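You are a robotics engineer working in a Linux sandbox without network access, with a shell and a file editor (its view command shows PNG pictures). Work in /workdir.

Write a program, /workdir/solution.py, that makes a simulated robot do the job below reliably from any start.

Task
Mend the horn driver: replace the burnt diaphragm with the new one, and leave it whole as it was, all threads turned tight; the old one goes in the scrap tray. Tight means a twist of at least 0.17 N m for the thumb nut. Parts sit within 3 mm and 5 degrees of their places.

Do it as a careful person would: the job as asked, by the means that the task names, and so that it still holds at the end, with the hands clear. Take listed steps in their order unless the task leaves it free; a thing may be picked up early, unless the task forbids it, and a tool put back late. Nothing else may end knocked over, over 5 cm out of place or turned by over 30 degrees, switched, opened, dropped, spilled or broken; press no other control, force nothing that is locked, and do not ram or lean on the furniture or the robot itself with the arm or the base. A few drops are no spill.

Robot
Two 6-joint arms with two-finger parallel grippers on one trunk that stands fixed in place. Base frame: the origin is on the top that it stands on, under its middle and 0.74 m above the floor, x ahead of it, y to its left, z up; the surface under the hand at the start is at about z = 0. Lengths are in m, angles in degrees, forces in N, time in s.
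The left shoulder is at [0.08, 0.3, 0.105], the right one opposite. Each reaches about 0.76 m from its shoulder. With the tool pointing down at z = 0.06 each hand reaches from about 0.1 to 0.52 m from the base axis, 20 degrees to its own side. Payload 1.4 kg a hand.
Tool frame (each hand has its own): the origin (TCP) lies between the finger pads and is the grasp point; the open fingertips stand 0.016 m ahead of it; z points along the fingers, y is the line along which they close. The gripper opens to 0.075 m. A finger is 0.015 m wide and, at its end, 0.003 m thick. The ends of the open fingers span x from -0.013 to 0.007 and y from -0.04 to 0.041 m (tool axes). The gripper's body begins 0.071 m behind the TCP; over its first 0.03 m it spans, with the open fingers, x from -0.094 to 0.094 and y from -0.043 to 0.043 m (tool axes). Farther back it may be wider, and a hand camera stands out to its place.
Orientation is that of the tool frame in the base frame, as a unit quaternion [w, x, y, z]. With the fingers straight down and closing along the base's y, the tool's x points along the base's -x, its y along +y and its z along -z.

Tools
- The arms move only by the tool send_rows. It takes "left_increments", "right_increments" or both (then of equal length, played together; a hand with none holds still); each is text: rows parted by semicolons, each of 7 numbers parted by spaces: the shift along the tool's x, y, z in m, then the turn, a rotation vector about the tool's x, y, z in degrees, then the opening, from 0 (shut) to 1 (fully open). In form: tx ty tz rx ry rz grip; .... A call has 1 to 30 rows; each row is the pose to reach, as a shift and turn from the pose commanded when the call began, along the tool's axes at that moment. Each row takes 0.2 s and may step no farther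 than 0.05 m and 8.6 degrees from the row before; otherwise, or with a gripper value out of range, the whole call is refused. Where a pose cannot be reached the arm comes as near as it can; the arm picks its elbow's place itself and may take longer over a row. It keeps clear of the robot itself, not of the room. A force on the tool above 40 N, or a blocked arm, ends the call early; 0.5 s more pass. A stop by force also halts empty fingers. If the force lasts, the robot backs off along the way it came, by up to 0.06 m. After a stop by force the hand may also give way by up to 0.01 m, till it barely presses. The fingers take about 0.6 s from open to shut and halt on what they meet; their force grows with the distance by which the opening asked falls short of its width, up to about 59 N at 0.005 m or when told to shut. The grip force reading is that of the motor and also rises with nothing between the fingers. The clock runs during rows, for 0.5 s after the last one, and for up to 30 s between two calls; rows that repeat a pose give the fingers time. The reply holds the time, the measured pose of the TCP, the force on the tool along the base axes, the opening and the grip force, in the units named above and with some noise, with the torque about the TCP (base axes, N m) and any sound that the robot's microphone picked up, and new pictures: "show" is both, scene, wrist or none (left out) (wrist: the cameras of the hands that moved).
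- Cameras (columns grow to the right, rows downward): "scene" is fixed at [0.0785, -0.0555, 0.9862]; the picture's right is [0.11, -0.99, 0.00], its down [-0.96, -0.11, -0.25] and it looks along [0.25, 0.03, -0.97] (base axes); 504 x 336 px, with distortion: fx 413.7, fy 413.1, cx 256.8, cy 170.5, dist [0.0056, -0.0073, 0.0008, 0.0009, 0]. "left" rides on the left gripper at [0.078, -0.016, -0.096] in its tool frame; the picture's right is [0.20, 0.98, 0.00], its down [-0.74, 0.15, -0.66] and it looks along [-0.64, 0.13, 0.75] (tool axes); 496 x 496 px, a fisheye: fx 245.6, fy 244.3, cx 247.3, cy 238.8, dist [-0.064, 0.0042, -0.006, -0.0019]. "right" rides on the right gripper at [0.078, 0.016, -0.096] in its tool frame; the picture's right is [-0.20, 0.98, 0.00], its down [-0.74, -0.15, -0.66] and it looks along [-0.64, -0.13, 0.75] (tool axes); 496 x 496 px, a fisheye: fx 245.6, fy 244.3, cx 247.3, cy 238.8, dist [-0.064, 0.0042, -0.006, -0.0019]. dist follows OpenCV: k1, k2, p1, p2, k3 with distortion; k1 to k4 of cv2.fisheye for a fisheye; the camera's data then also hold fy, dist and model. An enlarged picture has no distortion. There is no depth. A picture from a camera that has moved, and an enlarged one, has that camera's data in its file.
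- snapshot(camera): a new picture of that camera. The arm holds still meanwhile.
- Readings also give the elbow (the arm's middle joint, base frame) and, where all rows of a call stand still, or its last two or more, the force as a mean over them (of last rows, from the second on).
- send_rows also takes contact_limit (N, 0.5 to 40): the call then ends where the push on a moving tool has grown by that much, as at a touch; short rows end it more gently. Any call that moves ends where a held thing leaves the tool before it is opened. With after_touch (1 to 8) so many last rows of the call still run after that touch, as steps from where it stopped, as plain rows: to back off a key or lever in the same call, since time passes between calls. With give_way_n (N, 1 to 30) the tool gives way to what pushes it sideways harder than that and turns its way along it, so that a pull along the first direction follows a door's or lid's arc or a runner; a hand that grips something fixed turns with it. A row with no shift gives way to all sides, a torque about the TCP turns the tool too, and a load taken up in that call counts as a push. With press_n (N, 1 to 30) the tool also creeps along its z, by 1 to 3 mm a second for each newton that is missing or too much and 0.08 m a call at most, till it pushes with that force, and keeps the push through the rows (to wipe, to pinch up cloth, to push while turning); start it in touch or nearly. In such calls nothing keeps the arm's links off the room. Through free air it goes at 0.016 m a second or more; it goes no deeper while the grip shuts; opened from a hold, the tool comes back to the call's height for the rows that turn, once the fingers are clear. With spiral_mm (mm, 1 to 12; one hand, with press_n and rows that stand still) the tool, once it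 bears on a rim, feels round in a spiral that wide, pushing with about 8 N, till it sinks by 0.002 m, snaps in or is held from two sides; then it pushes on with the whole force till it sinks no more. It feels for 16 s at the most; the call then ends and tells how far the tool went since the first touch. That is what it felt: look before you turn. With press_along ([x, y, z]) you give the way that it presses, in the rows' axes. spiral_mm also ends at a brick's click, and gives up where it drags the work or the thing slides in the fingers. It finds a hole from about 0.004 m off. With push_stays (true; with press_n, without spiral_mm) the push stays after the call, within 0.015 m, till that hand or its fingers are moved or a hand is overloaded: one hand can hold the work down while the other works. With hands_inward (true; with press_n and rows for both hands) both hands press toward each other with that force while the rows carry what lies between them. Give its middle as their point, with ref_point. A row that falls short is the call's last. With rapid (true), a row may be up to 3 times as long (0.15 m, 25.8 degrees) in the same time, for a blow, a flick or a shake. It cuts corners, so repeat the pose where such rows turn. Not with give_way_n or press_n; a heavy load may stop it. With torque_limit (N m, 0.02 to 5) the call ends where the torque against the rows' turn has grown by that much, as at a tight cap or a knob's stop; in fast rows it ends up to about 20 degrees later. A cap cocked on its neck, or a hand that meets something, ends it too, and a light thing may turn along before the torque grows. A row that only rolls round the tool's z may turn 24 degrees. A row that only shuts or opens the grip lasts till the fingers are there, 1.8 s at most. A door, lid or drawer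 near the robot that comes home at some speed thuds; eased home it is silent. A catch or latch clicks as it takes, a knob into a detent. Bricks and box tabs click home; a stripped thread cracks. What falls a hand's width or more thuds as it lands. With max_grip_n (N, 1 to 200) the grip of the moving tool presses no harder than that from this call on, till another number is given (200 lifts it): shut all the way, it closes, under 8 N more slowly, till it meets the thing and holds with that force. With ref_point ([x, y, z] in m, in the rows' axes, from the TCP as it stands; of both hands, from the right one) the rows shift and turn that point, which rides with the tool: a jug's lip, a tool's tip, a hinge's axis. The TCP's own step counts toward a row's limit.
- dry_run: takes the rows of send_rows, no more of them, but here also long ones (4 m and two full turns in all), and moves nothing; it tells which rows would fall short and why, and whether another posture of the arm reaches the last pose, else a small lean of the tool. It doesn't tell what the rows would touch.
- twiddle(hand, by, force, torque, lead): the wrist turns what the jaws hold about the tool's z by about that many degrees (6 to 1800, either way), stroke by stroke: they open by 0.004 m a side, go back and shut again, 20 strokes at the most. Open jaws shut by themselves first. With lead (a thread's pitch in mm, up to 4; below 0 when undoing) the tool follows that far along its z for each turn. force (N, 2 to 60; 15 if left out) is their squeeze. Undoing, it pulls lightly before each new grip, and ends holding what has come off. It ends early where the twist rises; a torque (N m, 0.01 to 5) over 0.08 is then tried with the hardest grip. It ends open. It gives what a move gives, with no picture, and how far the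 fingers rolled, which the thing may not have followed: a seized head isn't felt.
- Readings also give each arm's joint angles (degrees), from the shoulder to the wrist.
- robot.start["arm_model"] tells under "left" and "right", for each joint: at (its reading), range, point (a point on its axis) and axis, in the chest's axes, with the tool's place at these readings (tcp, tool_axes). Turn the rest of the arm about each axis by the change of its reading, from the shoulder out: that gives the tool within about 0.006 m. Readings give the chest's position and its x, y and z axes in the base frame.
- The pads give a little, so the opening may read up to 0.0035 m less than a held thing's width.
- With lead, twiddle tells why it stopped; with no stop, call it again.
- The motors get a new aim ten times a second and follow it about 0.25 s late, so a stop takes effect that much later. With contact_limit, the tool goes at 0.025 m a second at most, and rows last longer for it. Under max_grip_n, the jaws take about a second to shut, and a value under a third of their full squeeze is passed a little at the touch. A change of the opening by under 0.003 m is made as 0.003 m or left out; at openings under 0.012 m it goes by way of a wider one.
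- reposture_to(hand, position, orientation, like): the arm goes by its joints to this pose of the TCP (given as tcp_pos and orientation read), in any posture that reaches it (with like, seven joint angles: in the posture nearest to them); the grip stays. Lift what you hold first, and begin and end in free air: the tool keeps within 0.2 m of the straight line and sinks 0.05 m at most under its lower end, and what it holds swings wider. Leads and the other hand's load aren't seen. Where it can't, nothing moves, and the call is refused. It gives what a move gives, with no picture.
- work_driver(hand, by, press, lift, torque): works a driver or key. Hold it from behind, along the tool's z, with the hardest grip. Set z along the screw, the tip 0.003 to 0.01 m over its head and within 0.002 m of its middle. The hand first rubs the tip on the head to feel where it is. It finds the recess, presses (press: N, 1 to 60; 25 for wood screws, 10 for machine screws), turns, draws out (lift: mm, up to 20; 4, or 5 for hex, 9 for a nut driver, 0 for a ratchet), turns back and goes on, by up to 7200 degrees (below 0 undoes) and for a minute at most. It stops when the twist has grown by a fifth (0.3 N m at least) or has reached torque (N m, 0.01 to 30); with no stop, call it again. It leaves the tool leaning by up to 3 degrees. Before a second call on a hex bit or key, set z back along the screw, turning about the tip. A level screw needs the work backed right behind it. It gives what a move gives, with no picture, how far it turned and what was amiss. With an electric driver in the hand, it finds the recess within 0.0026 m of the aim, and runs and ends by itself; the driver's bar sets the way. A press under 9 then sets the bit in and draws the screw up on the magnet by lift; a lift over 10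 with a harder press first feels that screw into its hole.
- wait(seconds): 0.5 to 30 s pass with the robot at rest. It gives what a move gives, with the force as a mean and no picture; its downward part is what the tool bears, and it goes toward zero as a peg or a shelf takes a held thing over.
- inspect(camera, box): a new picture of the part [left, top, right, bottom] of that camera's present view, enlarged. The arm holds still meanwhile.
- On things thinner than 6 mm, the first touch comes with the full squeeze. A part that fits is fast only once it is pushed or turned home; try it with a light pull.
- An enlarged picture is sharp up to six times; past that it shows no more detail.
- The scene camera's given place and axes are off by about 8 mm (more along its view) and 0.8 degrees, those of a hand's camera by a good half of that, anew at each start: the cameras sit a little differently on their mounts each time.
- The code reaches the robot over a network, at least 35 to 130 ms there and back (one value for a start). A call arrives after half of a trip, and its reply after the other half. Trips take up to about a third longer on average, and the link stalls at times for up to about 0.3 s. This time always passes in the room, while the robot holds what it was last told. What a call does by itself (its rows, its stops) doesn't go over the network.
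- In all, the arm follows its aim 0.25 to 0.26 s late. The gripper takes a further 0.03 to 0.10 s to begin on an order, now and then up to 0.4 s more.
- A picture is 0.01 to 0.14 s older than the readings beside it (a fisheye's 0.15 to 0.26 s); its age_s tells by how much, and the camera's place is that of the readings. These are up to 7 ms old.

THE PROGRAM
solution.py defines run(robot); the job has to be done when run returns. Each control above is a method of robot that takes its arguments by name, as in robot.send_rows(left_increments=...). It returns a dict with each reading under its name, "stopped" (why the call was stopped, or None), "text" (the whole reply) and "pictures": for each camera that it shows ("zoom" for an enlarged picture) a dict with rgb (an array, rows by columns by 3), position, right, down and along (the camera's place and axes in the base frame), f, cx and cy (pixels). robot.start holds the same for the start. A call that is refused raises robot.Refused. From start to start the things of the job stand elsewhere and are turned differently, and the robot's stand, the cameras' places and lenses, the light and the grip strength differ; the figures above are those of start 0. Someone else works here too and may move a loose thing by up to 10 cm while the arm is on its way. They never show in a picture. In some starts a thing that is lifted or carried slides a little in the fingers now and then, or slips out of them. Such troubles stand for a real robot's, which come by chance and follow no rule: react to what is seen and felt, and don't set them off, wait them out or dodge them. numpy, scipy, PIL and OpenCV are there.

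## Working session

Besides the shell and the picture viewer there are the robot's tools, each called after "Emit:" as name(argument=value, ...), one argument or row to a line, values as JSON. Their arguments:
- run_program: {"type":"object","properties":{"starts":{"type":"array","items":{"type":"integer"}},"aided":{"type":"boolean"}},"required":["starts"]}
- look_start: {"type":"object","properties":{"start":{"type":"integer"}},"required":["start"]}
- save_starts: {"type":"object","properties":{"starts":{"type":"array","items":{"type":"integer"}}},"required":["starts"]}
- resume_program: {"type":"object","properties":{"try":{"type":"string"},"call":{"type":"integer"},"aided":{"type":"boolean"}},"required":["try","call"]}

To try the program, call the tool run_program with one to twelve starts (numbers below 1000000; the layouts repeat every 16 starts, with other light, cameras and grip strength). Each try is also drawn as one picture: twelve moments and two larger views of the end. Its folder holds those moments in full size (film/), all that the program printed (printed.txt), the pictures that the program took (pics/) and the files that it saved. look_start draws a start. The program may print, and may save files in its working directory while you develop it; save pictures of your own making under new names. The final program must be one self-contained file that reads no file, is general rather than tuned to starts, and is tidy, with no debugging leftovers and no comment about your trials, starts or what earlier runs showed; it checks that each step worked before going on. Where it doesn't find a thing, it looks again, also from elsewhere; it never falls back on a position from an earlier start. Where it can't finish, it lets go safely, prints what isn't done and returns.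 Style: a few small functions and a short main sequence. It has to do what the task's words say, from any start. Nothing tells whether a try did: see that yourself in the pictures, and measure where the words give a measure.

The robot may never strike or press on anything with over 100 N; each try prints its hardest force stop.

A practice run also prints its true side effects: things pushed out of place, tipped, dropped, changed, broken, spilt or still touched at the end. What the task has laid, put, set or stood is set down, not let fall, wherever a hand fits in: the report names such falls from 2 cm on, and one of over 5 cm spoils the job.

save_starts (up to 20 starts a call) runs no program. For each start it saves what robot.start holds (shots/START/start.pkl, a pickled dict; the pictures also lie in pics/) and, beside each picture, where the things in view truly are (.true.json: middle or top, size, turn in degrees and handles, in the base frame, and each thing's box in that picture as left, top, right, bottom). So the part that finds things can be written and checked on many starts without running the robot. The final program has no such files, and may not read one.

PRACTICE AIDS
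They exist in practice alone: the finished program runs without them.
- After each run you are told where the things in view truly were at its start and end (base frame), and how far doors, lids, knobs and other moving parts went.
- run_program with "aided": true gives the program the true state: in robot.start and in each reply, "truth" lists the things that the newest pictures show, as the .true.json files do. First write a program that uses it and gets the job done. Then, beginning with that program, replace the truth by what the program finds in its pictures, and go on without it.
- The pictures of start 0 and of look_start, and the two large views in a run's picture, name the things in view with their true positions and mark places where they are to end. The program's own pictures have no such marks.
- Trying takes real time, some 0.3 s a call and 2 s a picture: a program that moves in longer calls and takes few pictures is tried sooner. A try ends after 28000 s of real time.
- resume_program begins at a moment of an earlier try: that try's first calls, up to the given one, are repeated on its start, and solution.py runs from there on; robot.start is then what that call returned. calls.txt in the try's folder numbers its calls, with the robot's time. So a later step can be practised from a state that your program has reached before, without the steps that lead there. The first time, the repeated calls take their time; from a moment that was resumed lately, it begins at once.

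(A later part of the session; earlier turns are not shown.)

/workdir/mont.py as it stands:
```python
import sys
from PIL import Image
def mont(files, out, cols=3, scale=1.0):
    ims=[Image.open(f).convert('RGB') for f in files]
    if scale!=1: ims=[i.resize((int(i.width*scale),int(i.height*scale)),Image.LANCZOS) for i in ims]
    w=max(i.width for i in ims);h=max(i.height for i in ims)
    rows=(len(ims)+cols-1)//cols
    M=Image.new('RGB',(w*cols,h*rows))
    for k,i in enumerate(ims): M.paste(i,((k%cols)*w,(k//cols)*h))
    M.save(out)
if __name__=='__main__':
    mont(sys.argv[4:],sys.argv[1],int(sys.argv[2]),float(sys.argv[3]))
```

```bash
cd /workdir && cat src/f_move.py src/g_job.py
```

```text
# ---------------------------------------------------------------- moving about

LEANS = (0, 4, 8, 12, 16, 20, 24, -8, -16, -24)
TURNS = (0, 25, -25, 50, -50, 75, -75, 100, -100)
STEEPEST = 36  # the most that the tool can lean with its fingers at the mat


def aloft(bench, hand, T):
    """The pose over T from which the hand and its load clear everything, leaning outward if the arm needs that."""
    ceiling = max(hull(part, P)[:, 2].max() for part, P in bench.solids() if part is not CAMERA_POST) + .012
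    bulk = np.vstack([gripper(hand.opening)] + ([hull(hand.load.part, hand.held)] if hand.load else []))
    options = []
    for lean in range(0, 36, 3):
        P = pose(t=T[:3, 3]) @ tip(-lean, hand.arm.bearing(T)) @ pose(T[:3, :3])
        P = raised(P, max(0, ceiling - apply(P, bulk)[:, 2].min()))
        options.append((hand.margin(P), P))
        if options[-1][0] > 2:
            break
    return best(options)[1]


def cross(bench, hand, T):
    """Rises, and goes over everything to the pose over T."""
    up = aloft(bench, hand, hand.pose)
    if hand.error(up) > .003:
        hand.step(up, pace=.012)
    hand.travel(aloft(bench, hand, T))


def go(bench, hand, T):
    """Brings a hand over a pose, once the other is out of the way."""
    for other in bench.hands:
        if other is not hand and apart(other.pose, other.home) > .04:
            cross(bench, other, other.home)
    cross(bench, hand, T)


def tour(bench, near=None):
    """Takes the hands from one lookout to the next, the nearest to a pose first, and gives the view from each."""
    stops = [(hand, shift(x, y, .15)) for hand in bench.hands for x, y in LOOKOUTS[hand.side]]
    for hand, stop in stops if near is None else sorted(stops, key=lambda s: apart(s[1], near)):
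        go(bench, hand, grasp(stop[:3, 3], hand.arm.bearing(stop), 8))
        if hand.load is None and hand.opening < WIDEST - .003:
            hand.grip(WIDEST)
        if hand.mount_share < .87 and hand.load is None:
            hand.calibrate()
        if not hand.sightings:
            try:
                bench.sight(hand)
            except Mishap:
                continue
        yield hand, bench.overview(hand)


def find(bench, thing):
    if not any(bench.spot(hand, thing, view) for hand, view in tour(bench, thing.pose)):
        raise Mishap(f'the {thing.name} is nowhere to be seen')


def ease(bench, hand, thing, place, grip):
    """How well a hand can hold a thing at a place and lift it from there: 1 with room to spare, below 0 not at all."""
    T = place @ grip
    margin = min(hand.margin(T), hand.margin(raised(T, thing.entry + .012)))
    if margin < 0:
        return margin
    points, body = apply(T, gripper(thing.opening + .004)), apply(T, BODY)
    others = bench.solids(thing, *[bench.old] * (thing is bench.new))
    room = min(*(distance(points, *solid) for solid in others), points[:, 2].min() - hull(thing.part, place)[:, 2].min())
    body_room = min(*(distance(body, *solid) for solid in others), body[:, 2].min() - BOARD, (FAR_SIDE - body @ [1, 0, -.7]).min())
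    return min(1, margin / 4, 1 + room / .004, body_room / .015)


def ways(bench, hand, thing, place, grip):
    """The poses at a place that differ by a turn about the thing's axis, each with its merit."""
    level = heading(-(place @ grip)[:, 0]) - hand.arm.bearing(place)
    for turn in TURNS:
        P = place @ spin(turn - level)
        yield ease(bench, hand, thing, P, grip) - abs(turn) / 1000, P


def best_way(bench, hand, thing, place, grip):
    """The best of these poses, with its merit."""
    options = []
    for merit, P in ways(bench, hand, thing, place, grip):
        options.append((merit, P))
        if merit > .89:
            break
    return best(options)


def stud_view(hand, grip):
    """How much of the studs the camera sees past the cover, when that hovers over them in a grip."""
    studs = np.array([(x, y, -depth) for x, y in STUDS for depth in np.arange(.005, .035, .004)])
    return np.mean(~behind_part(studs, (grip @ hand.mount)[:3, 3], COVER, .002))


def plain_grips(bench, hand, thing, goal):
    """Grips from above, each after its merit at the thing's place and at the goal."""
    for lean in LEANS:
        plain, merits = grasp([0, 0, thing.height], 0, lean), []
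        there = 1 if goal is None else best_way(bench, hand, thing, goal, plain)[0]
        for merit, P in ways(bench, hand, thing, thing.pose, plain):
            grip = inv(thing.pose) @ P @ plain
            if thing is bench.cover and goal is not None:
                there = min(ease(bench, hand, thing, goal, grip), .3 + 2.5 * stud_view(hand, grip))
            merits.append(min(merit, there))
            yield merits[-1], grip
        if max(merits) > .97:
            break


def righting_grips(bench, hand, thing):
    """Grips across a thing that has fallen over, each after its merit."""
    middle, axis = apply(thing.pose, [0, 0, thing.height + .001]) + .001 * UP, thing.pose[:3, 2]
    for yaw in heading(axis) + np.arange(0, 360, 30):
        for lean in range(-STEEPEST, STEEPEST + 1, 6):
            grip = inv(thing.pose) @ grasp(middle, yaw, lean)
            if abs(grip[2, 1]) < .2:
                yield ease(bench, hand, thing, thing.pose, grip), grip


def grips(bench, thing, goal=None):
    """For each hand that can take a thing and put it at a goal: a score, the hand, and the grip (the tool in the thing's frame)."""
    fallen, found = tilt(thing.pose) > 45, []
    for hand in bench.hands:
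        options = righting_grips(bench, hand, thing) if fallen else plain_grips(bench, hand, thing, goal)
        strain = (max(apart(T, hand.arm.foot) for T in (thing.pose, goal) if T is not None) / .55) ** 4
        options = [(merit + tilt(grip) / (12 if fallen else 250) - strain, hand, grip) for merit, grip in options if merit > .15]
        found += [best(options)] if options else []
    return found


def touchdown(thing, grip):
    """The pose in which a thing meets the mat: as nearly upright as the tool can lean, so that it rocks onto its foot."""
    x, y, z = grip[2, :3]
    lean = np.clip(np.arctan2(x, -z), *np.radians([-STEEPEST, STEEPEST]))
    up = grip[:3, :3] @ [np.sin(lean), np.clip(y, -.12, .12), -np.cos(lean)]
    T = tip(-np.degrees(np.arccos(min(1, up[2] / norm(up)))), heading(up))
    return raised(T, -hull(thing.part, T)[:, 2].min())


def parking(bench, hand, thing, grip):
    """The best pose on the bare mat for a hand to set a thing down clear of all else, after its score; None if there is none."""
    tipped = touchdown(thing, grip)
    room = cv2.distanceTransform(np.uint8(np.pad(bench.bare, 1)), cv2.DIST_L2, 5)[1:-1, 1:-1] * CELL
    taken = [(t.pose, t.radius) for t in bench.things if t.where == ON_BENCH and t not in (thing, bench.tray)]
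    for T, radius in taken + [(bench.driver, .08)] + bench.reserved * (thing is not bench.cover):
        room = np.minimum(room, norm(PLAN - T[:2, 3], axis=2) - radius)
    room -= thing.radius
    out, away = (norm(PLAN - T[:2, 3], axis=2) for T in (hand.arm.foot, bench.driver))
    cost = 8 * (out - .26) ** 2 + np.abs(away - .19) / 2 - 2 * np.minimum(room, .04)
    options, merit = [(-np.inf, None)], 0
    while (room > .004).any() and len(options) < 12 and merit < .89:
        xy, price = PLAN[room > .004][cost[room > .004].argmin()], cost[room > .004].min()
        merit, place = best_way(bench, hand, thing, shift(*xy, BOARD), tipped @ grip)
        options.append((merit - price, place @ tipped) if merit > .15 else options[0])
        room[norm(PLAN - xy, axis=2) < .02] = 0
    return best(options)


# ---------------------------------------------------------------- handling

def reach(bench, thing, goal):
    """Brings open fingers round a thing; gives the hand and the grip."""
    for _ in range(4):
        if thing.where == LOST:
            find(bench, thing)
        (hand, grip), before = choose_grip(bench, thing, goal), thing.pose
        go(bench, hand, raised(before @ grip, .04))
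        hand.grip(thing.opening)
        hand.step(raised(before @ grip, thing.top - thing.height + .016), pace=.012)
        bench.locate(hand, thing)
        if apart(before, thing.pose) < .012 and norm(before[:3, 2] - thing.pose[:3, 2]) < .09:
            break
    else:
        raise Mishap(f'the {thing.name} does not stay put')
    if thing is not bench.cover:
        thing.pose = thing.pose @ spin(heading((inv(thing.pose) @ before)[:, 0]))
    T = thing.pose @ grip
    hand.settle(raised(T, thing.top - thing.height + .010), .002)
    hand.settle(T)
    return hand, grip


def comes_loose(hand, most):
    """Pulls upward with at most about that force, and tells whether what the fingers hold follows."""
    start = hand.pose
    for height in np.arange(.006, .025, .003):
        hand.step(raised(start, height), free=False)
        if hand.pose[2, 3] - start[2, 3] > .003:
            return True
        if hand.reading('wrist_force')[2] < -most:
            break
    hand.step(start, free=False)
    return False


def pinch(hand, thing):
    """Shuts the fingers on a loose thing and eases it up."""
    hand.grip(thing.width - .006, thing.squeeze)
    if not -.004 < hand.width - thing.width < .003:
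        raise Mishap(f'the fingers did not meet the {thing.name}')
    if not comes_loose(hand, 20):
        raise Mishap(f'the {thing.name} does not come loose')


def release(bench, hand):
    """Lets go of a load that something bears, and draws the fingers up off it."""
    thing, T = hand.load, hand.pose
    hand.step(T, free=False)
    hand.grip(min(thing.opening, thing.width + .012), thing.squeeze)
    hand.load = None
    bench.note(thing, T @ hand.held)
    hand.step(raised(T, thing.top - thing.height + .016))


def set_down(bench, hand, place):
    """Sets a load down at a place that the hand is over, and checks that it stands there."""
    thing = hand.load
    hand.step(raised(place @ inv(hand.held), .03), pace=.012)
    bench.feel(hand)
    T = place @ inv(hand.held)
    hand.settle(raised(T, .009), .002)
    if hand.lower(T) > .006:
        raise Mishap(f'something is in the way of the {thing.name}')
    release(bench, hand)
    bench.locate(hand, thing)


def park(bench, hand):
    """Sets a load down on the bare mat."""
    for _ in range(3):
        place = parking(bench, hand, hand.load, inv(hand.held))[1]
        if place is None:
            break
        go(bench, hand, place @ inv(hand.held))
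        bench.overview(hand)
        if bench.bare[norm(PLAN - place[:2, 3], axis=2) < hand.load.radius].mean() > .95:
            return set_down(bench, hand, place)
    raise Mishap(f'there is no room for the {hand.load.name}')


def grip_to_park(bench, thing):
    """A hand and a grip with which a thing can be taken and parked, and the place for it."""
    options = [(score, hand, grip, *parking(bench, hand, thing, grip)) for score, hand, grip in grips(bench, thing)]
    options = [(score + bonus, hand, grip, place) for score, hand, grip, bonus, place in options if place is not None]
    if not options:
        raise Mishap(f'no hand can take the {thing.name}')
    return best(options)[1:]


def choose_grip(bench, thing, goal):
    """A hand and a grip with which a thing can be put at the pose goal(), or else be parked."""
    options = grips(bench, thing, goal()) if goal else []
    return best(options)[1:] if options else grip_to_park(bench, thing)[:2]


def take(bench, thing, goal=None):
    """Takes a thing up so that it can be put at the pose goal(), or else parked; gives the hand that holds it."""
    for hand in bench.hands:
        if hand.load is thing:
            return hand
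    hand, grip = reach(bench, thing, goal)
    if thing in bench.nuts and thing.where == ON_DRIVER:
        run_off(bench, hand, thing, grip)
    else:
        pinch(hand, thing)
    hand.load, hand.held, thing.where = thing, inv(grip), IN_HAND
    hand.step(raised(hand.pose, thing.entry + .005), pace=.005)
    bench.feel(hand)
    return hand


def bring(bench, thing, goal):
    """Brings a thing over the pose goal(), by way of the mat if no grip serves at both ends; gives the hand and that pose."""
    for _ in range(5):
        hand = take(bench, thing, goal)
        if thing is bench.cover:
            merit, place = ease(bench, hand, thing, goal(), inv(hand.held)), goal()
        else:
            merit, place = best_way(bench, hand, thing, goal(), inv(hand.held))
        if merit > 0 and tilt(hand.held) > 150:
            go(bench, hand, raised(place @ inv(hand.held), thing.entry + .01))
            return hand, place
        park(bench, hand)
    raise Mishap(f'the {thing.name} cannot be brought to its place')


def work_in(hand, T):
    """Lowers a load onto its guides, with a widening wiggle where it catches; tells whether it came to rest."""
    height, home = hand.lower(T), hand.load.rest + .0025
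    for radius in np.arange(.002, .0075, .001):
        if height < home:
            break
        hand.wiggle(raised(T, height - .0025), radius)
        if hand.pose[2, 3] - T[2, 3] < height - .0012:
            height = hand.lower(T)
    return height < home


def insert(bench, thing):
    """Brings a thing to its seat and lowers it onto its guides till it rests; gives the hand, which still holds it."""
    hand, place = bring(bench, thing, lambda: bench.driver @ thing.seat)
    place = inv(bench.driver) @ place
    for x, y, turn in ((0, 0, 0), (0, 0, 0), (1, 1, 1), (-1, -1, -1), (1, -1, -1), (-1, 1, 1)):
        for _ in range(4):
            bench.sight(hand)
            bench.feel(hand)
            T = shift(.001 * x, .001 * y) @ bench.driver @ place @ spin(turn) @ inv(hand.held)
            hover = raised(T, thing.entry + .004)
            off = hand.error(hover)
            if apart(hand.pose, hover) > .004:
                hand.step(raised(hover, .006))
            hand.settle(hover, .0008)
            if off < .0025:
                break
        if work_in(hand, T):
            return hand
        hand.step(raised(hover, .002), pace=.004)
    raise Mishap(f'the {thing.name} does not go onto its seat')


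# ---------------------------------------------------------------- threads

TIGHT = .36  # N m over the wrist's own drag: twice what is asked, since the reading is coarse


class Wrench:
    """A hand at a nut on its stud, which it turns stroke by stroke about the stud's axis."""

    def __init__(self, bench, hand, nut, grip):
        self.hand, self.nut, self.grip, self.seat = hand, nut, grip, bench.driver @ nut.seat
        self.ahead = hand.arm.bearing(self.seat) - heading(-(self.seat @ grip)[:, 0])
        self.low, self.high = (sign * next((a for a in range(90, 20, -5) if self.can(sign * a)), 20) for sign in (-1, 1))

    def tool(self, turn, rise):
        return raised(self.seat, rise) @ spin(self.ahead + turn) @ self.grip

    def can(self, turn):
        return min(self.hand.margin(self.tool(turn, rise)) for rise in (0, self.nut.entry + .004)) > 2

    @property
    def turn(self):
        return wrap(heading((inv(self.tool(0, 0) @ inv(self.grip)) @ self.hand.goal @ inv(self.grip))[:, 0]))

    @property
    def twist(self):
        return self.hand.reading('wrist_torque')[2]

    def stroke(self, turn, rise, shut, **options):
        """Shuts or opens the fingers, then swings to a turn at a height; tells whether the twist ended that early."""
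        hand, n = self.hand, int(abs(turn - self.turn) / (20 if options.get('rapid') else 6.5)) + 1
        way = [hand.aim] + [hand.joints_for(self.tool(at, rise)) for at in np.linspace(self.turn, turn, n + 1)[1:]]
        stopped = hand.play(way, self.nut.width + (-.006 if shut else .012), free=not shut, **options)
        if stopped and 'torque' not in stopped:
            raise Mishap(f'the {hand.side} hand was stopped: {stopped}')
        return bool(stopped)

    def wind_up(self, drag):
        """Turns on in small steps after the twist has risen; tells whether the nut is then tight."""
        start = self.turn
        while self.turn > max(self.low - 8, start - 45):
            self.hand.step(self.seat @ spin(-3) @ inv(self.seat) @ self.hand.goal, free=False)
            if self.twist > drag + TIGHT:
                return True
        return False


def run_off(bench, hand, nut, grip):
    """Turns a nut off its thread and keeps hold of it. Near the end it is pulled lightly, so that it does not catch again."""
    wrench = Wrench(bench, hand, nut, grip)
    rise = min(THREAD, nut.pose[2, 3] - wrench.seat[2, 3])
    while rise < THREAD + 4 * PITCH:
        wrench.stroke(wrench.low, min(rise, THREAD - PITCH), False, rapid=True)
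        rise += PITCH * (wrench.high - wrench.low) / 360
        near_end = rise > THREAD - PITCH / 2
        wrench.stroke(wrench.high, THREAD + .005 if near_end else rise, True, rapid=True)
        nut.pose = raised(wrench.seat, min(rise, THREAD))
        if near_end and comes_loose(hand, 7):
            return
    raise Mishap(f'the {nut.name} does not come off its thread')


def run_on(bench, hand, nut, grip):
    """Turns a nut that is on its stud down till it is tight, and draws the fingers up off it."""
    wrench = Wrench(bench, hand, nut, grip)
    rise, tight, drags = nut.pose[2, 3] - wrench.seat[2, 3], False, [.1]
    while not tight and rise > -3 * PITCH:
        wrench.stroke(wrench.high, max(rise, 0), False, rapid=True)
        rise -= PITCH * (wrench.high - wrench.low) / 360
        stopped = wrench.stroke(wrench.low, max(rise, 0) - .002, True, torque_limit=.15)
        if stopped or wrench.twist > np.median(drags) + .15:
            tight = wrench.wind_up(np.median(drags))
        else:
            drags.append(wrench.twist)
    hand.grip(nut.width + .012)
    wrench.stroke(0, .002, False, rapid=True)
    hand.step(wrench.tool(0, .022))
    nut.pose = wrench.seat
    return tight


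# ---------------------------------------------------------------- the job

def survey(bench, _):
    for hand in bench.hands:
        hand.travel(hand.home)
    for hand, view in tour(bench):
        for thing in (bench.new, bench.tray):
            if thing.where == LOST:
                bench.spot(hand, thing, view)
    if not all(hand.sightings for hand in bench.hands):
        raise Mishap('the driver is nowhere to be seen')
    for thing in (bench.new, bench.tray):
        if thing.where == LOST:
            find(bench, thing)
    bench.reserved = [(grip_to_park(bench, bench.cover)[2], bench.cover.radius)]


def take_off(bench, thing):
    if thing.where == LOST:
        find(bench, thing)
    if thing.where != ON_BENCH or apart(thing.pose, bench.driver) < .1:
        park(bench, take(bench, thing))


def scrap(bench, thing):
    def goal():
        return raised(bench.tray.pose, TRAY_FLOOR)

    def in_tray():
        return thing.where == ON_BENCH and apart(thing.pose, bench.tray.pose) < .03

    if thing.where in (LOST, ON_BENCH):
        find(bench, thing)
        find(bench, bench.tray)
    if not in_tray():
        take(bench, thing, goal)
        find(bench, bench.tray)
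        set_down(bench, *bring(bench, thing, goal))
        find(bench, bench.tray)
    if not in_tray():
        raise Mishap(f'the {thing.name} is not in the tray')


def check_seated(bench, hand, thing):
    bench.locate(hand, thing)
    if thing.where != ON_DRIVER or thing.pose[2, 3] - (bench.driver @ thing.seat)[2, 3] > .002:
        raise Mishap(f'the {thing.name} is not down on its seat')
    thing.pose = bench.driver @ thing.seat


def put_on(bench, thing):
    hand = insert(bench, thing)
    release(bench, hand)
    check_seated(bench, hand, thing)


def screw_on(bench, nut):
    hand = insert(bench, nut)
    grip = inv(hand.held)
    hand.load, nut.where, nut.pose = None, ON_DRIVER, raised(bench.driver @ nut.seat, THREAD)
    tight = run_on(bench, hand, nut, grip)
    check_seated(bench, hand, nut)
    if not tight:
        raise Mishap(f'the {nut.name} does not get tight')


def recover(bench):
    """Frees the hands after a mishap; one that still has its load keeps it."""
    for hand in bench.hands:
        hand.reply, hand.moving = bench.robot.wait(seconds=1), False
        hand.play([hand.joints], free=False)
        if hand.load and hand.width < hand.load.width - .004:
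            hand.load.where, hand.load.pose, hand.load = LOST, hand.pose @ hand.held, None
        elif hand.load is None and hand.opening < hand.width + .002:
            hand.play([hand.aim], min(WIDEST, hand.width + .012), free=False)


def attempt(bench, step, thing):
    for left in range(5, -1, -1):
        try:
            return step(bench, thing)
        except Mishap as mishap:
            print(f'{mishap}; {"trying again" if left else "giving up"}')
            recover(bench)
            if not left:
                raise


def let_down(bench, hand):
    """Sets a load down where it is, on whatever lies under it."""
    hand.lower(raised(hand.pose, BOARD - hull(hand.load.part, hand.pose @ hand.held)[:, 2].min()))
    release(bench, hand)


def withdraw(bench):
    """Sets down whatever is still held, and takes the hands clear."""
    for hand in bench.hands:
        for put_down in (park, let_down):
            with suppress(Mishap):
                if hand.load:
                    put_down(bench, hand)
        with suppress(Mishap):
            cross(bench, hand, hand.home)


def run(robot):
    bench = Bench(robot)
    steps = [('find the driver, the new diaphragm and the tray', survey, None)]
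    steps += [(f'take off the {thing.name}', take_off, thing) for thing in (*bench.nuts, bench.cover)]
    steps += [('scrap the burnt diaphragm', scrap, bench.old)]
    steps += [(f'put on the {thing.name}', put_on, thing) for thing in (bench.new, bench.cover)]
    steps += [(f'tighten the {nut.name}', screw_on, nut) for nut in bench.nuts]
    steps += [('see that the burnt diaphragm is still in the tray', scrap, bench.old)]
    with suppress(Mishap):
        while steps:
            attempt(bench, *steps[0][1:])
            steps.pop(0)
    withdraw(bench)
    print('Not done: ' + '; '.join(step[0] for step in steps) if steps else 'The driver is mended.')
```

```bash
cd /workdir && cat src/dbg.py dev/trace.py dev/x_drop.py summ.py
```

```text
import pickle, time
np.set_printoptions(precision=2, suppress=True, linewidth=170)
_n = [0]
def things(r, name): return [t for t in r.get('truth', []) if t['name'] == name]
def fmt(T): return '%s tilt(%.1f %.1f) yaw %.1f' % ((T[:3, 3] * 1000).round(1), *np.degrees(T[:2, 2] * np.sign(T[2, 2])), heading(T[:3, 0] * np.sign(T[2, 2])))
def log(h, tag=''):
    print(tag, h.side[0], 't%.0f' % h.reply['time_s'], fmt(h.pose), 'F', h.reading('wrist_force'), 'T', h.reading('wrist_torque'), 'w%.1f' % (h.width * 1000), h.reading('grasp_force'), h.reply['stopped'] or '')
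def extra(h):
    print('   >>', ' | '.join(l for l in h.reply['text'].split('\n') if not l.startswith(('left_', 'right_', 'chest', 'time_s'))))
def keep(view, tag, **kw):
    _n[0] += 1
    pickle.dump(dict(picture=view.picture, camera=view.camera, tool=view.tool, width=view.width, **kw), open('%03d_%s.pkl' % (_n[0], tag), 'wb'))
def overlay(view, items, k=1):
    im = cv2.resize((255 * (view.picture['rgb'] / 255.) ** 0.6).astype(np.uint8), None, fx=k, fy=k, interpolation=cv2.INTER_CUBIC)
    for (part, T), col in zip(items, [(0, 255, 0), (255, 0, 255), (0, 255, 255), (255, 255, 0)] * 3):
        P, D = view.edges(part, T)
        for u in view.pixels(T, P): cv2.circle(im, tuple(int(round(((v + .5) * k - .5) * 16)) for v in u), 9, col, -1, cv2.LINE_AA, 4)
    return im
def load(f):
    d = pickle.load(open(f, 'rb')); v = View(d['picture'], d['camera'], d['tool'], d['width']); v.d = d; return v
def tile(ims, cols, out='v/a.png', k=1):
    ims = [np.pad(i[:496 * 2, :], ((0, max(0, ims[0].shape[1] - i.shape[0])), (0, max(0, ims[0].shape[1] - i.shape[1])), (0, 0)))[:ims[0].shape[1], :ims[0].shape[1]] for i in ims]
    ims += [ims[0] * 0] * (-len(ims) % cols)
    cv2.imwrite(out, cv2.resize(np.vstack([np.hstack(ims[i:i + cols]) for i in range(0, len(ims), cols)])[:, :, ::-1], None, fx=k, fy=k, interpolation=cv2.INTER_AREA))

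class Counted:
    def __init__(self, robot, n=0): self.robot, self.n, self.start, self.Refused = robot, n, robot.start, robot.Refused
    def __getattr__(self, name):
        def call(**kw):
            reply = getattr(self.robot, name)(**kw)
            self.n += 1
            return reply
        return call
def _plain(o, seen):
    if isinstance(o, (Counted,)): return '@robot'
    if isinstance(o, dict): return {k: _plain(v, seen) for k, v in o.items()}
    if isinstance(o, (list, tuple)): return type(o)(_plain(v, seen) for v in o)
    if type(o).__name__ in ('Bench', 'Hand', 'Arm', 'Thing', 'View'):
        if id(o) in seen: return {'@ref': id(o)}
        seen.add(id(o)); return {'@cls': type(o).__name__, '@id': id(o), 'd': _plain(o.__dict__, seen)}
    return o
def _live(o, robot, made):
    if isinstance(o, str) and o == '@robot': return robot
    if isinstance(o, dict):
        if '@ref' in o: return made[o['@ref']]
        if '@cls' in o:
            x = made[o['@id']] = object.__new__(globals()[o['@cls']]); x.__dict__.update(_live(o['d'], robot, made)); return x
        return {k: _live(v, robot, made) for k, v in o.items()}
    if isinstance(o, (list, tuple)): return type(o)(_live(v, robot, made) for v in o)
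    return o
def checkpoint(bench, tag):
    pickle.dump((bench.robot.n, _plain(bench, set())), open('cp_%s.pkl' % tag, 'wb'))
    print('== CP', tag, 'call', bench.robot.n, 't%.0f' % max(h.reply['time_s'] for h in bench.hands))
def restore(robot, run, tag):
    n, d = pickle.load(open('/workdir/runs/%s/cp_%s.pkl' % (run, tag), 'rb'))
    return _live(d, Counted(robot, n), {})
def downward(point, yaw): return grasp(point, yaw) @ shift(z=.01)
def loadfit(f):
    d = pickle.load(open(f, 'rb')); d['picture']['rgb'] = cv2.imdecode(d['picture']['rgb'], 1)
    v = View(d['picture'], d['camera'], d['tool'], d['width']); v.screens = d['screens']; v.d = d; return v

RESUME = None
STOP = None
CALL = None
_T = {'f': None, 'bench': None, 'k': 0, 'pics': 0}
def tr(*a):
    if _T['f'] is None: _T['f'] = open('trace.txt', 'w', buffering=1)
    b = _T['bench']
    print('%4d %4.0f' % (b.robot.n, max(h.reply['time_s'] for h in b.hands)), *a, file=_T['f'])
def mm(v): return '[' + ' '.join('%.1f' % (x * 1000) for x in v) + ']'
def short(T): return 'None' if T is None else '%s t%.1f y%.1f' % (mm(T[:3, 3]), tilt(T), heading(T[:, 0]))
def state(h): return '%s %s F%s Tz%.2f w%.1f %s' % (h.side[0], mm(h.pose[:3, 3]), h.reading('wrist_force'), h.reading('wrist_torque')[2], h.width * 1000, h.reply['stopped'] or '')
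def hook(owner, name, after=None, before=None):
    get, put = (owner.__getitem__, owner.__setitem__) if isinstance(owner, dict) else (lambda n: getattr(owner, n), lambda n, f: setattr(owner, n, f))
    f = get(name)
    def g(*a, **k):
        pre = before(*a, **k) if before else None
        r = f(*a, **k)
        if after: after(r, pre, *a, **k)
        return r
    put(name, g)
def _fit(r, pre, view, part, poses, *a, **k):
    q, T = r; _T['pics'] += 1
    if _T.get('view') is not view or q > _T['last'][1]: _T['last'] = (_T['pics'], q)
    _T['view'] = view
    im = overlay(view, [(part, T)]); cv2.putText(im, '%d %.2f' % (_T['pics'], q), (4, 18), 0, .6, (255, 255, 255), 2)
    cv2.imwrite('f%03d.jpg' % _T['pics'], im[:, :, ::-1])
    pickle.dump(dict(picture=dict(view.picture, rgb=cv2.imencode('.png', view.picture['rgb'])[1]), camera=view.camera, tool=view.tool, width=view.width, screens=view.screens, part=part, T=T, q=q, guess=poses[len(poses) // 2]), open('f%03d.pkl' % _T['pics'], 'wb'))
hook(View, 'fit', _fit)
hook(Bench, 'fit', lambda r, p, b, h, t, g, *a, **k: tr('  fit', t.name, t.where, 'f%d %.2f' % _T['last'], 'None' if r is None else 'd' + mm(r[:3, 3] - g[:3, 3]) + ' ' + short(r)))
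hook(Bench, 'sight', lambda r, p, b, h: tr('  sight', h.side[0], 'f%d %.2f' % _T['last'], mm(h.pose[:3, 3] - p[:3, 3]), np.degrees(untwist(inv(p) @ h.pose)[3:])), lambda b, h: h.pose)
hook(Bench, 'put_driver', lambda r, p, b, T: tr('  DRIVER', short(T)))
hook(Bench, 'feel', lambda r, p, b, h: tr('  held', mm(h.held[:3, 3]), np.degrees(h.held[:2, 2]), state(h)))
hook(Bench, 'note', lambda r, p, b, t, T: tr('  note', t.name, t.where, short(t.pose)))
hook(Bench, 'spot_tray', lambda r, p, b, v: tr('  tray', short(r)))
hook(Hand, 'calibrate', lambda r, p, h: tr('  cal', h.side[0], '%.2f' % h.mount_share, mm(h.mount[:3, 3] - p[:3, 3])), lambda h: h.mount)
hook(Hand, 'lower', lambda r, p, h, T, *a: tr('  lower %.1f' % (r * 1000), 'from', mm(p[:3, 3] - T[:3, 3]), 'to', mm(h.pose[:3, 3] - T[:3, 3]), state(h)), lambda h, *a: h.pose)
hook(Hand, 'wiggle', lambda r, p, h, T, rad: tr('  wiggle %.1f' % (rad * 1000), mm(h.pose[:3, 3] - T[:3, 3])))
hook(Hand, 'grip', lambda r, p, h, o, *a: tr('  grip %.0f' % (o * 1000), state(h)))
hook(Hand, 'play', lambda r, p, h, *a, **k: (r or 'sound' in h.reply['text'].lower()) and tr('  STOP', state(h), [l for l in h.reply['text'].split('\n') if 'sound' in l.lower()]))
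hook(Wrench, 'stroke', lambda r, p, w, turn, rise, shut, **k: shut and tr('  stroke %.0f %.1f' % (turn, rise * 1000), mm((w.hand.pose @ inv(w.grip))[:3, 3] - w.seat[:3, 3]), state(w.hand)))
hook(Wrench, 'wind_up', lambda r, p, w, d: tr('  drag %.2f' % d, '  wind', r, '%.0f -> %.0f' % (p, w.turn), state(w.hand)), lambda w, d: w.turn)
hook(globals(), 'choose_grip', lambda r, p, b, t, g: tr(' plan', t.name, r[0].side[0], 'turn %.0f lean %.0f' % (wrap(heading(-(t.pose @ r[1])[:, 0]) - r[0].arm.bearing(t.pose)), 180 - tilt(r[1])), short(t.pose)))
hook(globals(), 'set_down', None, lambda b, h, P: tr(' set_down', short(P)))
hook(globals(), 'recover', lambda r, p, b: tr(' RECOVERED', *[state(h) for h in b.hands]))
_mis = Mishap.__init__
def _mishap(self, *a): _mis(self, *a); tr(' MISHAP', *a)
Mishap.__init__ = _mishap
_attempt, _Bench, _run = attempt, Bench, run
def attempt(bench, step, thing):
    _T['k'] += 1
    if RESUME and _T['k'] <= RESUME[1]: return
    if STOP and _T['k'] > STOP: raise Mishap('stop')
    tr('== STEP', _T['k'], step.__name__, thing and thing.name)
    _attempt(bench, step, thing)
    pickle.dump((bench.robot.n, _plain(bench, set())), open('cp_%d.pkl' % _T['k'], 'wb'))
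    tr('== CP', _T['k'], 'call', bench.robot.n)
_init = Bench.__init__
def _bench(self, robot):
    if RESUME:
        n, d = pickle.load(open('/workdir/runs/%s/cp_%d.pkl' % RESUME, 'rb'))
        old = _live(d, Counted(robot, CALL or n), {})
        real, Hand.__init__ = Hand.__init__, lambda *a: None
        _init(self, old.robot); Hand.__init__ = real
        for t, o in zip(self.things, old.things): t.where, t.pose = o.where, o.pose
        for k in ('hands', 'driver', 'found', 'bare', 'mat_hue', 'reserved'): setattr(self, k, getattr(old, k))
        for h in self.hands if CALL else []:
            h.reply = old.robot.wait(seconds=.5); h.aim, h.lag, h.opening = h.joints, np.zeros(6), min(WIDEST, h.width)
    else: _init(self, Counted(robot))
    _T['bench'] = self
Bench.__init__ = _bench
_PULL = []
hook(Hand, 'step', lambda r, p, h, *a, **k: _PULL.append('%.1f/%.0f' % (h.pose[2, 3] * 1000, h.reading('wrist_force')[2])))
hook(globals(), 'comes_loose', lambda r, p, h, m: tr('  pull', r, '%.1f:' % (p * 1000), *_PULL), lambda h, m: (_PULL.clear(), h.pose[2, 3])[1])

MODE = 'lift'
_take, _go, _dropped = take, go, set()
def _drop(bench, hand):
    thing = hand.load
    if _T['k'] in _dropped: return
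    _dropped.add(_T['k'])
    tr(' DROP', thing.name, short(hand.pose @ hand.held))
    hand.play([hand.aim], hand.width + .004, free=False)
    hand.play([hand.aim], thing.width - .006, free=False)
    raise Mishap('test drop')
def take(bench, thing, goal=None):
    hand = _take(bench, thing, goal)
    if MODE == 'lift': _drop(bench, hand)
    return hand
def go(bench, hand, T):
    if MODE == 'way' and hand.load and _T['k'] not in _dropped:
        up = aloft(bench, hand, hand.pose); hand.step(up, pace=.012)
        end = aloft(bench, hand, T); f = (.618 * (_T['k'] + hand.reply['time_s'])) % 1
        hand.travel(hand.pose_at(hand.aim + f * (hand.joints_for(end) - hand.aim)))
        _drop(bench, hand)
    _go(bench, hand, T)
import sys,re,glob,os
for d in sorted(sum([glob.glob('runs/%s*'%a) for a in sys.argv[1:]],[])):
    if not os.path.exists(d+'/trace.txt'): print(d,'no trace'); continue
    L=open(d+'/trace.txt').read().split('\n'); out=[]; step=''; n=dict()
    def flush():
        if step: out.append(step+''.join(' %s%s'%(k,v) for k,v in n.items() if v not in (0,'')))
    for l in L:
        w=l.split()
        if '== STEP' in l: flush(); step='|'+w[4]; n=dict(h='',p=0,L=0,W=0,S=0,T='',M='')
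        elif ' plan ' in l: n['p']+=1; n['h']+=re.search(r' ([lr]) turn',l).group(1)
        elif ' lower ' in l: n['L']+=1
        elif ' wiggle ' in l: n['W']+=1
        elif ' stroke ' in l: n['S']+=1
        elif ' wind ' in l: n['T']+=('+' if 'True' in l else '-')+re.search(r'Tz(\S+)',l).group(1)
        elif 'MISHAP' in l: n['M']+='[%s:%s]'%(w[0],' '.join(w[3:])[:60])
    flush(); print(d[5:],L[-2].split()[:2],' '.join(out).replace(' p1',''))
```

```bash
cd /workdir && python3 summ.py 037; ls runs/037_start16 | head -30; grep -n "DROP\|MISHAP\|== CP" runs/037_start16/trace.txt | cut -c1-220
```

```text
037_start16 ['711', '1007'] |1 |2 hl S12 M[87:test drop] |3 hll p2 L1 S12 M[141:test drop] |4 hr S13 M[235:test drop] |5 hll p2 L1 M[262:test drop] |6 hrr p2 L1 M[321:test drop] |7 hlll p3 L1 M[401:test drop] |8 hll p2 L1 M[471:test drop] |9 hrlrlrr p6 L3 M[536:the thumb nut 1 is not where it was][556:the thumb nut 1 is not where it was][591:test drop][619:the thumb nut 1 is not where it was][645:the thumb nut 1 is not where it was][687:something is in the way of the thumb nut 1][707:something is in the way of the thumb nut 1]
037_start19 ['224', '291'] |1 |2 hrrlllll p7 S13 M[92:test drop][128:the thumb nut 1 does not come loose][152:the thumb nut 1 does not come loose][174:the thumb nut 1 does not come loose][196:the thumb nut 1 does not come loose][218:the thumb nut 1 does not come loose]
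037_start22 ['1128', '1928'] |1 M[7:the driver is not in view] |2 hl S13 M[95:test drop] |3 hl S13 M[153:test drop] |4 hr S13 M[205:test drop] |5 hrr p2 L1 M[283:test drop] |6 hrr p2 L1 M[349:test drop] |7 hlrr p3 L1 M[411:the new diaphragm is not where it was][439:test drop] |8 hrr p2 L1 M[507:test drop] |9 hrrrr p4 L2 S13 T+0.40 M[586:test drop] |10 hlllll p5 L3 S12 T+0.44 M[714:test drop] |11 hrrlllr p6 M[869:the thumb nut 3 is not where it was][908:the thumb nut 3 is not where it was][957:the thumb nut 3 is not where it was][1031:the thumb nut 3 is not where it was][1104:the thumb nut 3 is not where it was][1122:no hand can take the thumb nut 3]
calls.txt
cp_1.pkl
cp_2.pkl
cp_3.pkl
cp_4.pkl
cp_5.pkl
cp_6.pkl
cp_7.pkl
cp_8.pkl
f001.jpg
f001.pkl
f002.jpg
f002.pkl
f003.jpg
f003.pkl
f004.jpg
f004.pkl
f005.jpg
f005.pkl
f006.jpg
f006.pkl
f007.jpg
f007.pkl
f008.jpg
f008.pkl
f009.jpg
f009.pkl
f010.jpg
f010.pkl
f011.jpg
18:  38   49 == CP 1 call 38
41:  85  147  DROP thumb nut 1 [341.8 -6.0 110.8] t1.8 y79.4
42:  87  149  MISHAP test drop
48:  98  161 == CP 2 call 98
71: 139  251  DROP thumb nut 2 [250.8 40.7 108.4] t1.0 y102.4
72: 141  253  MISHAP test drop
96: 186  309 == CP 3 call 186
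121: 233  410  DROP thumb nut 3 [259.6 -61.5 105.4] t0.5 y100.3
122: 235  412  MISHAP test drop
128: 246  424 == CP 4 call 246
139: 260  446  DROP back cover [287.2 -8.6 93.0] t0.5 y2.8
140: 262  449  MISHAP test drop
165: 304  495 == CP 5 call 304
176: 319  514  DROP burnt diaphragm [286.4 -8.0 71.3] t0.0 y2.6
177: 321  518  MISHAP test drop
208: 380  586 == CP 6 call 380
222: 399  609  DROP new diaphragm [133.6 121.9 30.8] t1.1 y-39.0
223: 401  612  MISHAP test drop
249: 453  661 == CP 7 call 453
259: 469  680  DROP back cover [209.6 212.2 47.5] t1.2 y26.2
260: 471  683  MISHAP test drop
289: 529  746 == CP 8 call 529
295: 536  761  MISHAP the thumb nut 1 is not where it was
305: 556  793  MISHAP the thumb nut 1 is not where it was
323: 589  843  DROP thumb nut 1 [236.3 -164.4 50.4] t179.4 y166.9
324: 591  846  MISHAP test drop
340: 619  887  MISHAP the thumb nut 1 is not where it was
353: 645  928  MISHAP the thumb nut 1 is not where it was
371: 687  982  MISHAP something is in the way of the thumb nut 1
377: 707 1003  MISHAP something is in the way of the thumb nut 1
```

```bash
cd /workdir && sed -n '18,48p;289,380p' runs/037_start16/trace.txt | cut -c1-200
```

```text
  38   49 == CP 1 call 38
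  38   49 == STEP 2 take_off thumb nut 1
  38   49  plan thumb nut 1 l turn 0 lean 4 [344.6 -4.6 76.0] t0.0 y2.9
  41   59   grip 42 l [360.2 -19.7 139.3] F[-1.2  0.6 -1.3] Tz-0.05 w42.0 
  44   61   sight l f14 0.75 [-1.5 -2.0 -0.9] [-0.12  0.14 -0.15]
  45   61   fit thumb nut 1 on the driver f15 0.85 d[0.1 0.2 0.4] [344.8 -4.4 76.4] t0.2 y3.1
  45   61   note thumb nut 1 on the driver [344.6 -4.6 76.4] t0.0 y2.9
  56   75   stroke 90 0.9 [-2.1 -0.4 -2.0] l [342.3 -5.4 96.0] F[ 2.9 -2.5 -0.2] Tz-0.04 w24.0 
  58   81   stroke 90 1.4 [-1.1 0.6 -0.4] l [343.2 -4.5 97.6] F[-0.5  1.1  0.2] Tz-0.10 w23.6 
  60   87   stroke 90 1.9 [-1.7 -0.2 0.5] l [342.5 -5.3 98.4] F[ 1.6 -2.8  1.6] Tz-0.04 w23.6 
  62   93   stroke 90 2.4 [-1.4 0.9 0.4] l [342.8 -4.2 98.4] F[-0.2  1.1 -2. ] Tz-0.04 w23.2 
  64   99   stroke 90 2.9 [-1.6 0.0 0.8] l [342.7 -4.9 98.8] F[ 1.3 -1.7  1.5] Tz-0.06 w23.2 
  66  105   stroke 90 3.4 [-2.1 -0.5 1.5] l [342.1 -5.6 99.5] F[-0.8 -0.7 -1.3] Tz-0.03 w23.2 
  68  111   stroke 90 3.9 [-0.5 0.9 3.3] l [343.7 -4.2 101.3] F[-0.8 -1.   0.1] Tz-0.03 w22.4 
  70  117   stroke 90 4.4 [-1.6 0.4 2.7] l [342.6 -4.6 100.7] F[-1.   1.9 -2. ] Tz-0.02 w22.4 
  72  123   stroke 90 4.9 [-1.0 0.0 4.5] l [343.1 -4.9 102.5] F[ 1.4 -1.4  0.9] Tz-0.06 w22.4 
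  74  129   stroke 90 5.4 [-1.6 -0.1 4.0] l [342.4 -5.2 101.9] F[ 1.1 -0.9 -0.3] Tz-0.07 w22.4 
  76  135   stroke 90 11.2 [-2.1 0.0 5.2] l [342.3 -5.1 103.2] F[-3.1  1.7 -4.8] Tz-0.05 w22.4 
  79  138   pull False 103.2: 103.0/-4 103.2/-8 103.2/1
  81  143   stroke 90 11.2 [-0.9 0.3 9.8] l [343.3 -4.7 107.8] F[-0.9  0.1 -1.3] Tz-0.01 w22.4 
  82  144   pull True 107.8: 112.8/-1
  85  147   fit thumb nut 1 in the hand f16 0.82 d[-0.5 -0.8 -0.3] [341.8 -6.0 110.8] t1.8 y79.4
  85  147   held [1.7 -0.1 22.2] [-3.36  1.22] l [341.8 -5.6 133.1] F[-0.9  1.5 -2.5] Tz-0.01 w22.4 
  85  147  DROP thumb nut 1 [341.8 -6.0 110.8] t1.8 y79.4
  87  149  MISHAP test drop
  92  155  RECOVERED l [341.1 -6.0 132.9] F[-1.5  1.7 -0.4] Tz0.04 w17.6  r [276.2 -298.8 162.3] F[ 0.   0.6 -0.1] Tz-0.03 w75.2 
  94  160   grip 75 l [277.9 60.0 159.2] F[0.5 0.6 0.3] Tz0.01 w75.2 
  97  161   fit thumb nut 1 lost f18 0.59 None
  98  161   fit thumb nut 1 lost f23 0.46 d[1.7 -12.5 5.0] [379.7 -80.5 17.0] t90.6 y-164.9
  98  161   note thumb nut 1 on the bench [379.7 -80.5 17.0] t90.6 y-164.9
  98  161 == CP 2 call 98
 529  746 == CP 8 call 529
 529  746 == STEP 9 screw_on thumb nut 1
 529  746  plan thumb nut 1 r turn -112 lean 85 [379.7 -80.5 17.0] t90.6 y-164.9
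 532  758   grip 42 r [375.2 -70.3 129.2] F[-1.3 -1.2 -0.1] Tz0.05 w42.0 
 535  761   fit thumb nut 1 on the bench f113 0.00 None
 536  761   fit thumb nut 1 on the bench f116 0.02 None
 536  761  MISHAP the thumb nut 1 is not where it was
 542  770  RECOVERED l [275.8 301.8 163.2] F[-0.4 -0.7 -0.4] Tz0.01 w74.4  r [377.3 -66.8 45.8] F[-0.3 -0.4 -0.3] Tz0.00 w54.0 
 545  779   grip 75 r [368.3 -102.5 163.4] F[-2.3 -0.5 -0.9] Tz-0.02 w75.2 
 547  780   cal r 0.73 [0.0 0.0 0.0]
 549  780   fit thumb nut 1 lost f118 0.88 d[0.2 -0.2 -4.1] [306.2 175.8 7.9] t0.9 y0.4
 549  780   note thumb nut 1 on the bench [306.2 175.8 7.9] t0.0 y0.4
 549  780  plan thumb nut 1 l turn 0 lean 4 [306.2 175.8 7.9] t0.0 y0.4
 552  790   grip 42 l [301.5 174.0 129.8] F[-0.6  0.3 -0.4] Tz-0.01 w41.6 
 555  793   fit thumb nut 1 on the bench f122 0.00 None
 556  793   fit thumb nut 1 on the bench f123 0.41 None
 556  793  MISHAP the thumb nut 1 is not where it was
 562  801  RECOVERED l [304.7 176.4 53.4] F[0.2 1.  0.5] Tz0.00 w53.6  r [279.1 -298.0 161.0] F[0.6 0.3 0.4] Tz0.00 w75.2 
 565  805   grip 75 l [309.0 212.3 162.2] F[ 0.3 -0.4 -1. ] Tz0.01 w74.4 
 568  806   fit thumb nut 1 lost f127 0.06 None
 569  806   fit thumb nut 1 lost f131 0.98 None
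 570  806   fit thumb nut 1 lost f135 0.00 None
 571  806   fit thumb nut 1 lost f141 0.39 None
 575  817   fit thumb nut 1 lost f146 0.33 None
 576  817   fit thumb nut 1 lost f150 0.81 d[3.0 -14.5 15.4] [233.0 -166.5 27.4] t178.8 y168.8
 576  817   note thumb nut 1 on the bench [233.0 -166.5 27.4] t178.8 y168.8
 576  817  plan thumb nut 1 r turn -91 lean 143 [233.0 -166.5 27.4] t178.8 y168.8
 579  833   grip 42 r [231.2 -162.5 127.3] F[-0.2 -0.4  0.2] Tz0.02 w42.0 
 582  836   fit thumb nut 1 on the bench f151 0.69 d[2.2 0.6 4.4] [235.2 -165.9 31.8] t179.7 y167.3
 582  836   note thumb nut 1 on the bench [235.2 -165.9 31.8] t179.7 y167.3
 585  840   grip 18 r [231.9 -160.5 28.2] F[-0.6  1.1  1.3] Tz0.03 w24.0 
 586  841   pull True 28.2: 32.3/-1
 589  843   fit thumb nut 1 in the hand f152 0.78 d[-0.6 1.0 -0.6] [236.3 -164.4 50.4] t179.4 y166.9
 589  843   held [-5.9 -0.1 0.2] [34.28  0.36] r [233.5 -160.4 47.0] F[-0.6  0.  -2. ] Tz-0.01 w24.0 
 589  843  DROP thumb nut 1 [236.3 -164.4 50.4] t179.4 y166.9
 591  846  MISHAP test drop
 596  851  RECOVERED l [276.5 297.2 163.3] F[1.2 0.7 0.7] Tz0.00 w74.4  r [235.0 -161.6 50.8] F[-0.6  0.3 -0.4] Tz0.01 w17.6 
 599  860   grip 75 r [170.0 -141.5 164.0] F[ 0.9  0.  -0.9] Tz-0.01 w75.2 
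 601  861   cal r 0.73 [0.0 0.0 0.0]
 603  861   fit thumb nut 1 lost f154 0.18 None
 604  861   fit thumb nut 1 lost f158 0.88 None
 605  861   fit thumb nut 1 lost f162 0.25 None
 608  870   cal r 0.73 [0.0 0.0 0.0]
 610  870   fit thumb nut 1 lost f167 0.22 None
 611  870   fit thumb nut 1 lost f171 0.24 None
 612  870   fit thumb nut 1 lost f173 0.94 d[4.5 14.0 -3.8] [306.5 178.0 8.2] t0.6 y-5.4
 612  870   note thumb nut 1 on the bench [306.5 178.0 8.2] t0.0 y-5.4
 612  870  plan thumb nut 1 l turn 0 lean 4 [306.5 178.0 8.2] t0.0 y-5.4
 615  884   grip 42 l [309.5 178.4 125.3] F[-0.9  0.1  0.2] Tz0.03 w41.6 
 618  887   fit thumb nut 1 on the bench f177 0.00 None
 619  887   fit thumb nut 1 on the bench f181 0.07 None
 619  887  MISHAP the thumb nut 1 is not where it was
 625  895  RECOVERED l [306.7 177.3 51.5] F[-0.4  0.3  0.5] Tz0.05 w53.6  r [281.9 -297.6 162.2] F[0.8 0.3 0.4] Tz0.01 w75.2 
 628  899   grip 75 l [309.3 211.6 159.2] F[ 0.1 -0.3 -0.6] Tz-0.01 w74.4 
 631  900   fit thumb nut 1 lost f182 0.05 None
 632  900   fit thumb nut 1 lost f186 0.00 None
 633  900   fit thumb nut 1 lost f190 1.00 None
 634  900   fit thumb nut 1 lost f195 0.38 None
 638  912   fit thumb nut 1 lost f201 0.82 d[3.3 -14.7 15.1] [233.3 -166.7 27.1] t178.2 y172.1
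 638  912   note thumb nut 1 on the bench [233.3 -166.7 27.1] t178.2 y172.1
 638  912  plan thumb nut 1 r turn -83 lean 143 [233.3 -166.7 27.1] t178.2 y172.1
 641  925   grip 42 r [230.0 -162.2 128.4] F[ 0.5 -0.1  1.2] Tz0.01 w42.0 
 644  928   fit thumb nut 1 on the bench f202 0.04 None
 645  928   fit thumb nut 1 on the bench f206 0.14 None
 645  928  MISHAP the thumb nut 1 is not where it was
 651  937  RECOVERED l [275.2 299.8 162.7] F[1. 0. 0.] Tz-0.01 w74.4  r [228.1 -163.4 47.0] F[0.3 0.5 0.1] Tz0.01 w54.0 
 654  945   grip 75 r [168.1 -138.8 164.4] F[-0.5 -0.8 -1.3] Tz0.02 w75.2 
 656  946   cal r 0.73 [0.0 0.0 0.0]
 658  946   fit thumb nut 1 lost f210 0.87 d[4.4 0.5 18.4] [334.4 -139.5 30.4] t179.8 y150.2
 658  946   note thumb nut 1 on the bench [334.4 -139.5 30.4] t179.8 y150.2
 658  946  plan thumb nut 1 r turn -20 lean 144 [334.4 -139.5 30.4] t179.8 y150.2
 660  954   grip 42 r [328.8 -141.4 130.7] F[-1.2  0.8  0.7] Tz-0.02 w42.0 
 663  957   fit thumb nut 1 on the bench f211 0.82 d[-0.8 4.7 0.3] [333.7 -134.8 30.6] t179.5 y145.4
 663  957   note thumb nut 1 on the bench [333.7 -134.8 30.6] t179.5 y145.4
 670  963   grip 18 r [328.1 -133.9 27.2] F[-1.5 -1.6  1.5] Tz0.03 w22.4 
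 674  966   pull True 27.2: 28.0/-1 28.1/-2 30.0/-2 34.5/-2
 677  969   fit thumb nut 1 in the hand f212 0.80 d[-1.1 -0.1 -0.2] [318.8 -141.1 47.2] t175.3 y141.5
 677  969   held [-6.0 -0.1 -0.2] [34.12 -0.04] r [314.0 -142.1 43.8] F[ 0.   1.  -1.1] Tz0.01 w22.4 
 681  976  set_down [290.0 -144.0 29.9] t107.4 y63.6
 684  979   fit thumb nut 1 in the hand f213 0.79 d[0.0 0.0 0.0] [292.7 -143.7 63.4] t107.8 y63.9
 684  979   held [-6.0 -0.1 -0.2] [34.13 -0.07] r [288.9 -140.4 66.7] F[-0.8  0.1 -0.3] Tz0.00 w22.4 
 687  982   lower 12.6 from [1.7 0.8 13.0] to [1.4 0.8 12.6] r [287.7 -139.9 45.9] F[ 1.1 -0.2  7.7] Tz0.08 w22.4 
 687  982  MISHAP something is in the way of the thumb nut 1
 692  988  RECOVERED l [273.8 299.1 163.2] F[0.2 0.4 0. ] Tz0.02 w74.4  r [287.4 -139.7 46.7] F[ 0.  -0.5 -0.7] Tz-0.02 w22.4 
 697  993  set_down [290.0 -144.0 29.9] t107.4 y63.5
 700  996   fit thumb nut 1 in the hand f214 0.81 d[0.1 -0.0 0.1] [289.0 -144.4 61.1] t107.6 y63.5
 700  996   held [-6.0 -0.1 -0.2] [34.14 -0.06] r [285.2 -141.1 64.4] F[-1.3 -0.2 -0.8] Tz-0.01 w22.4 
 707 1003   lower 12.8 from [0.1 0.4 13.1] to [0.3 0.5 12.8] r [286.6 -140.3 46.1] F[-0.7 -0.8 17.1] Tz-0.05 w22.4 
 707 1003  MISHAP something is in the way of the thumb nut 1
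 709 1005   lower 13.0 from [0.0 0.0 12.8] to [0.2 0.2 13.0] r [286.8 -140.1 46.3] F[ 0.5 -1.  17.5] Tz0.00 w22.4 
 711 1007   grip 36 r [287.4 -139.5 41.7] F[-0.6 -0.4  3.3] Tz-0.10 w35.6 
 711 1007   note thumb nut 1 on the bench [290.5 -143.4 42.9] t107.4 y63.1
```

```bash
cd /workdir && R=runs/037_start16; python3 mont.py v/a.png 4 0.7 $R/f023.jpg $R/f113.jpg $R/f118.jpg $R/f122.jpg $R/f123.jpg $R/f150.jpg $R/f151.jpg $R/f173.jpg $R/f177.jpg $R/f201.jpg $R/f202.jpg $R/f210.jpg $R/f211.jpg $R/f212.jpg $R/f213.jpg $R/f214.jpg; ls $R | grep -v "^f[0-9]" ; ls $R/film; cat $R/printed.txt
```

```text
calls.txt
cp_1.pkl
cp_2.pkl
cp_3.pkl
cp_4.pkl
cp_5.pkl
cp_6.pkl
cp_7.pkl
cp_8.pkl
film
film.png
pics
printed.txt
solution.py
trace.txt
00_0s.png
01_37s.png
02_75s.png
03_111s.png
04_160s.png
05_229s.png
06_355s.png
07_488s.png
08_634s.png
09_740s.png
10_871s.png
11_1013s.png
test drop; trying again
test drop; trying again
test drop; trying again
test drop; trying again
test drop; trying again
test drop; trying again
test drop; trying again
the thumb nut 1 is not where it was; trying again
the thumb nut 1 is not where it was; trying again
test drop; trying again
the thumb nut 1 is not where it was; trying again
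the thumb nut 1 is not where it was; trying again
something is in the way of the thumb nut 1; giving up
Not done: tighten the thumb nut 1; tighten the thumb nut 2; tighten the thumb nut 3; see that the burnt diaphragm is still in the tray
```

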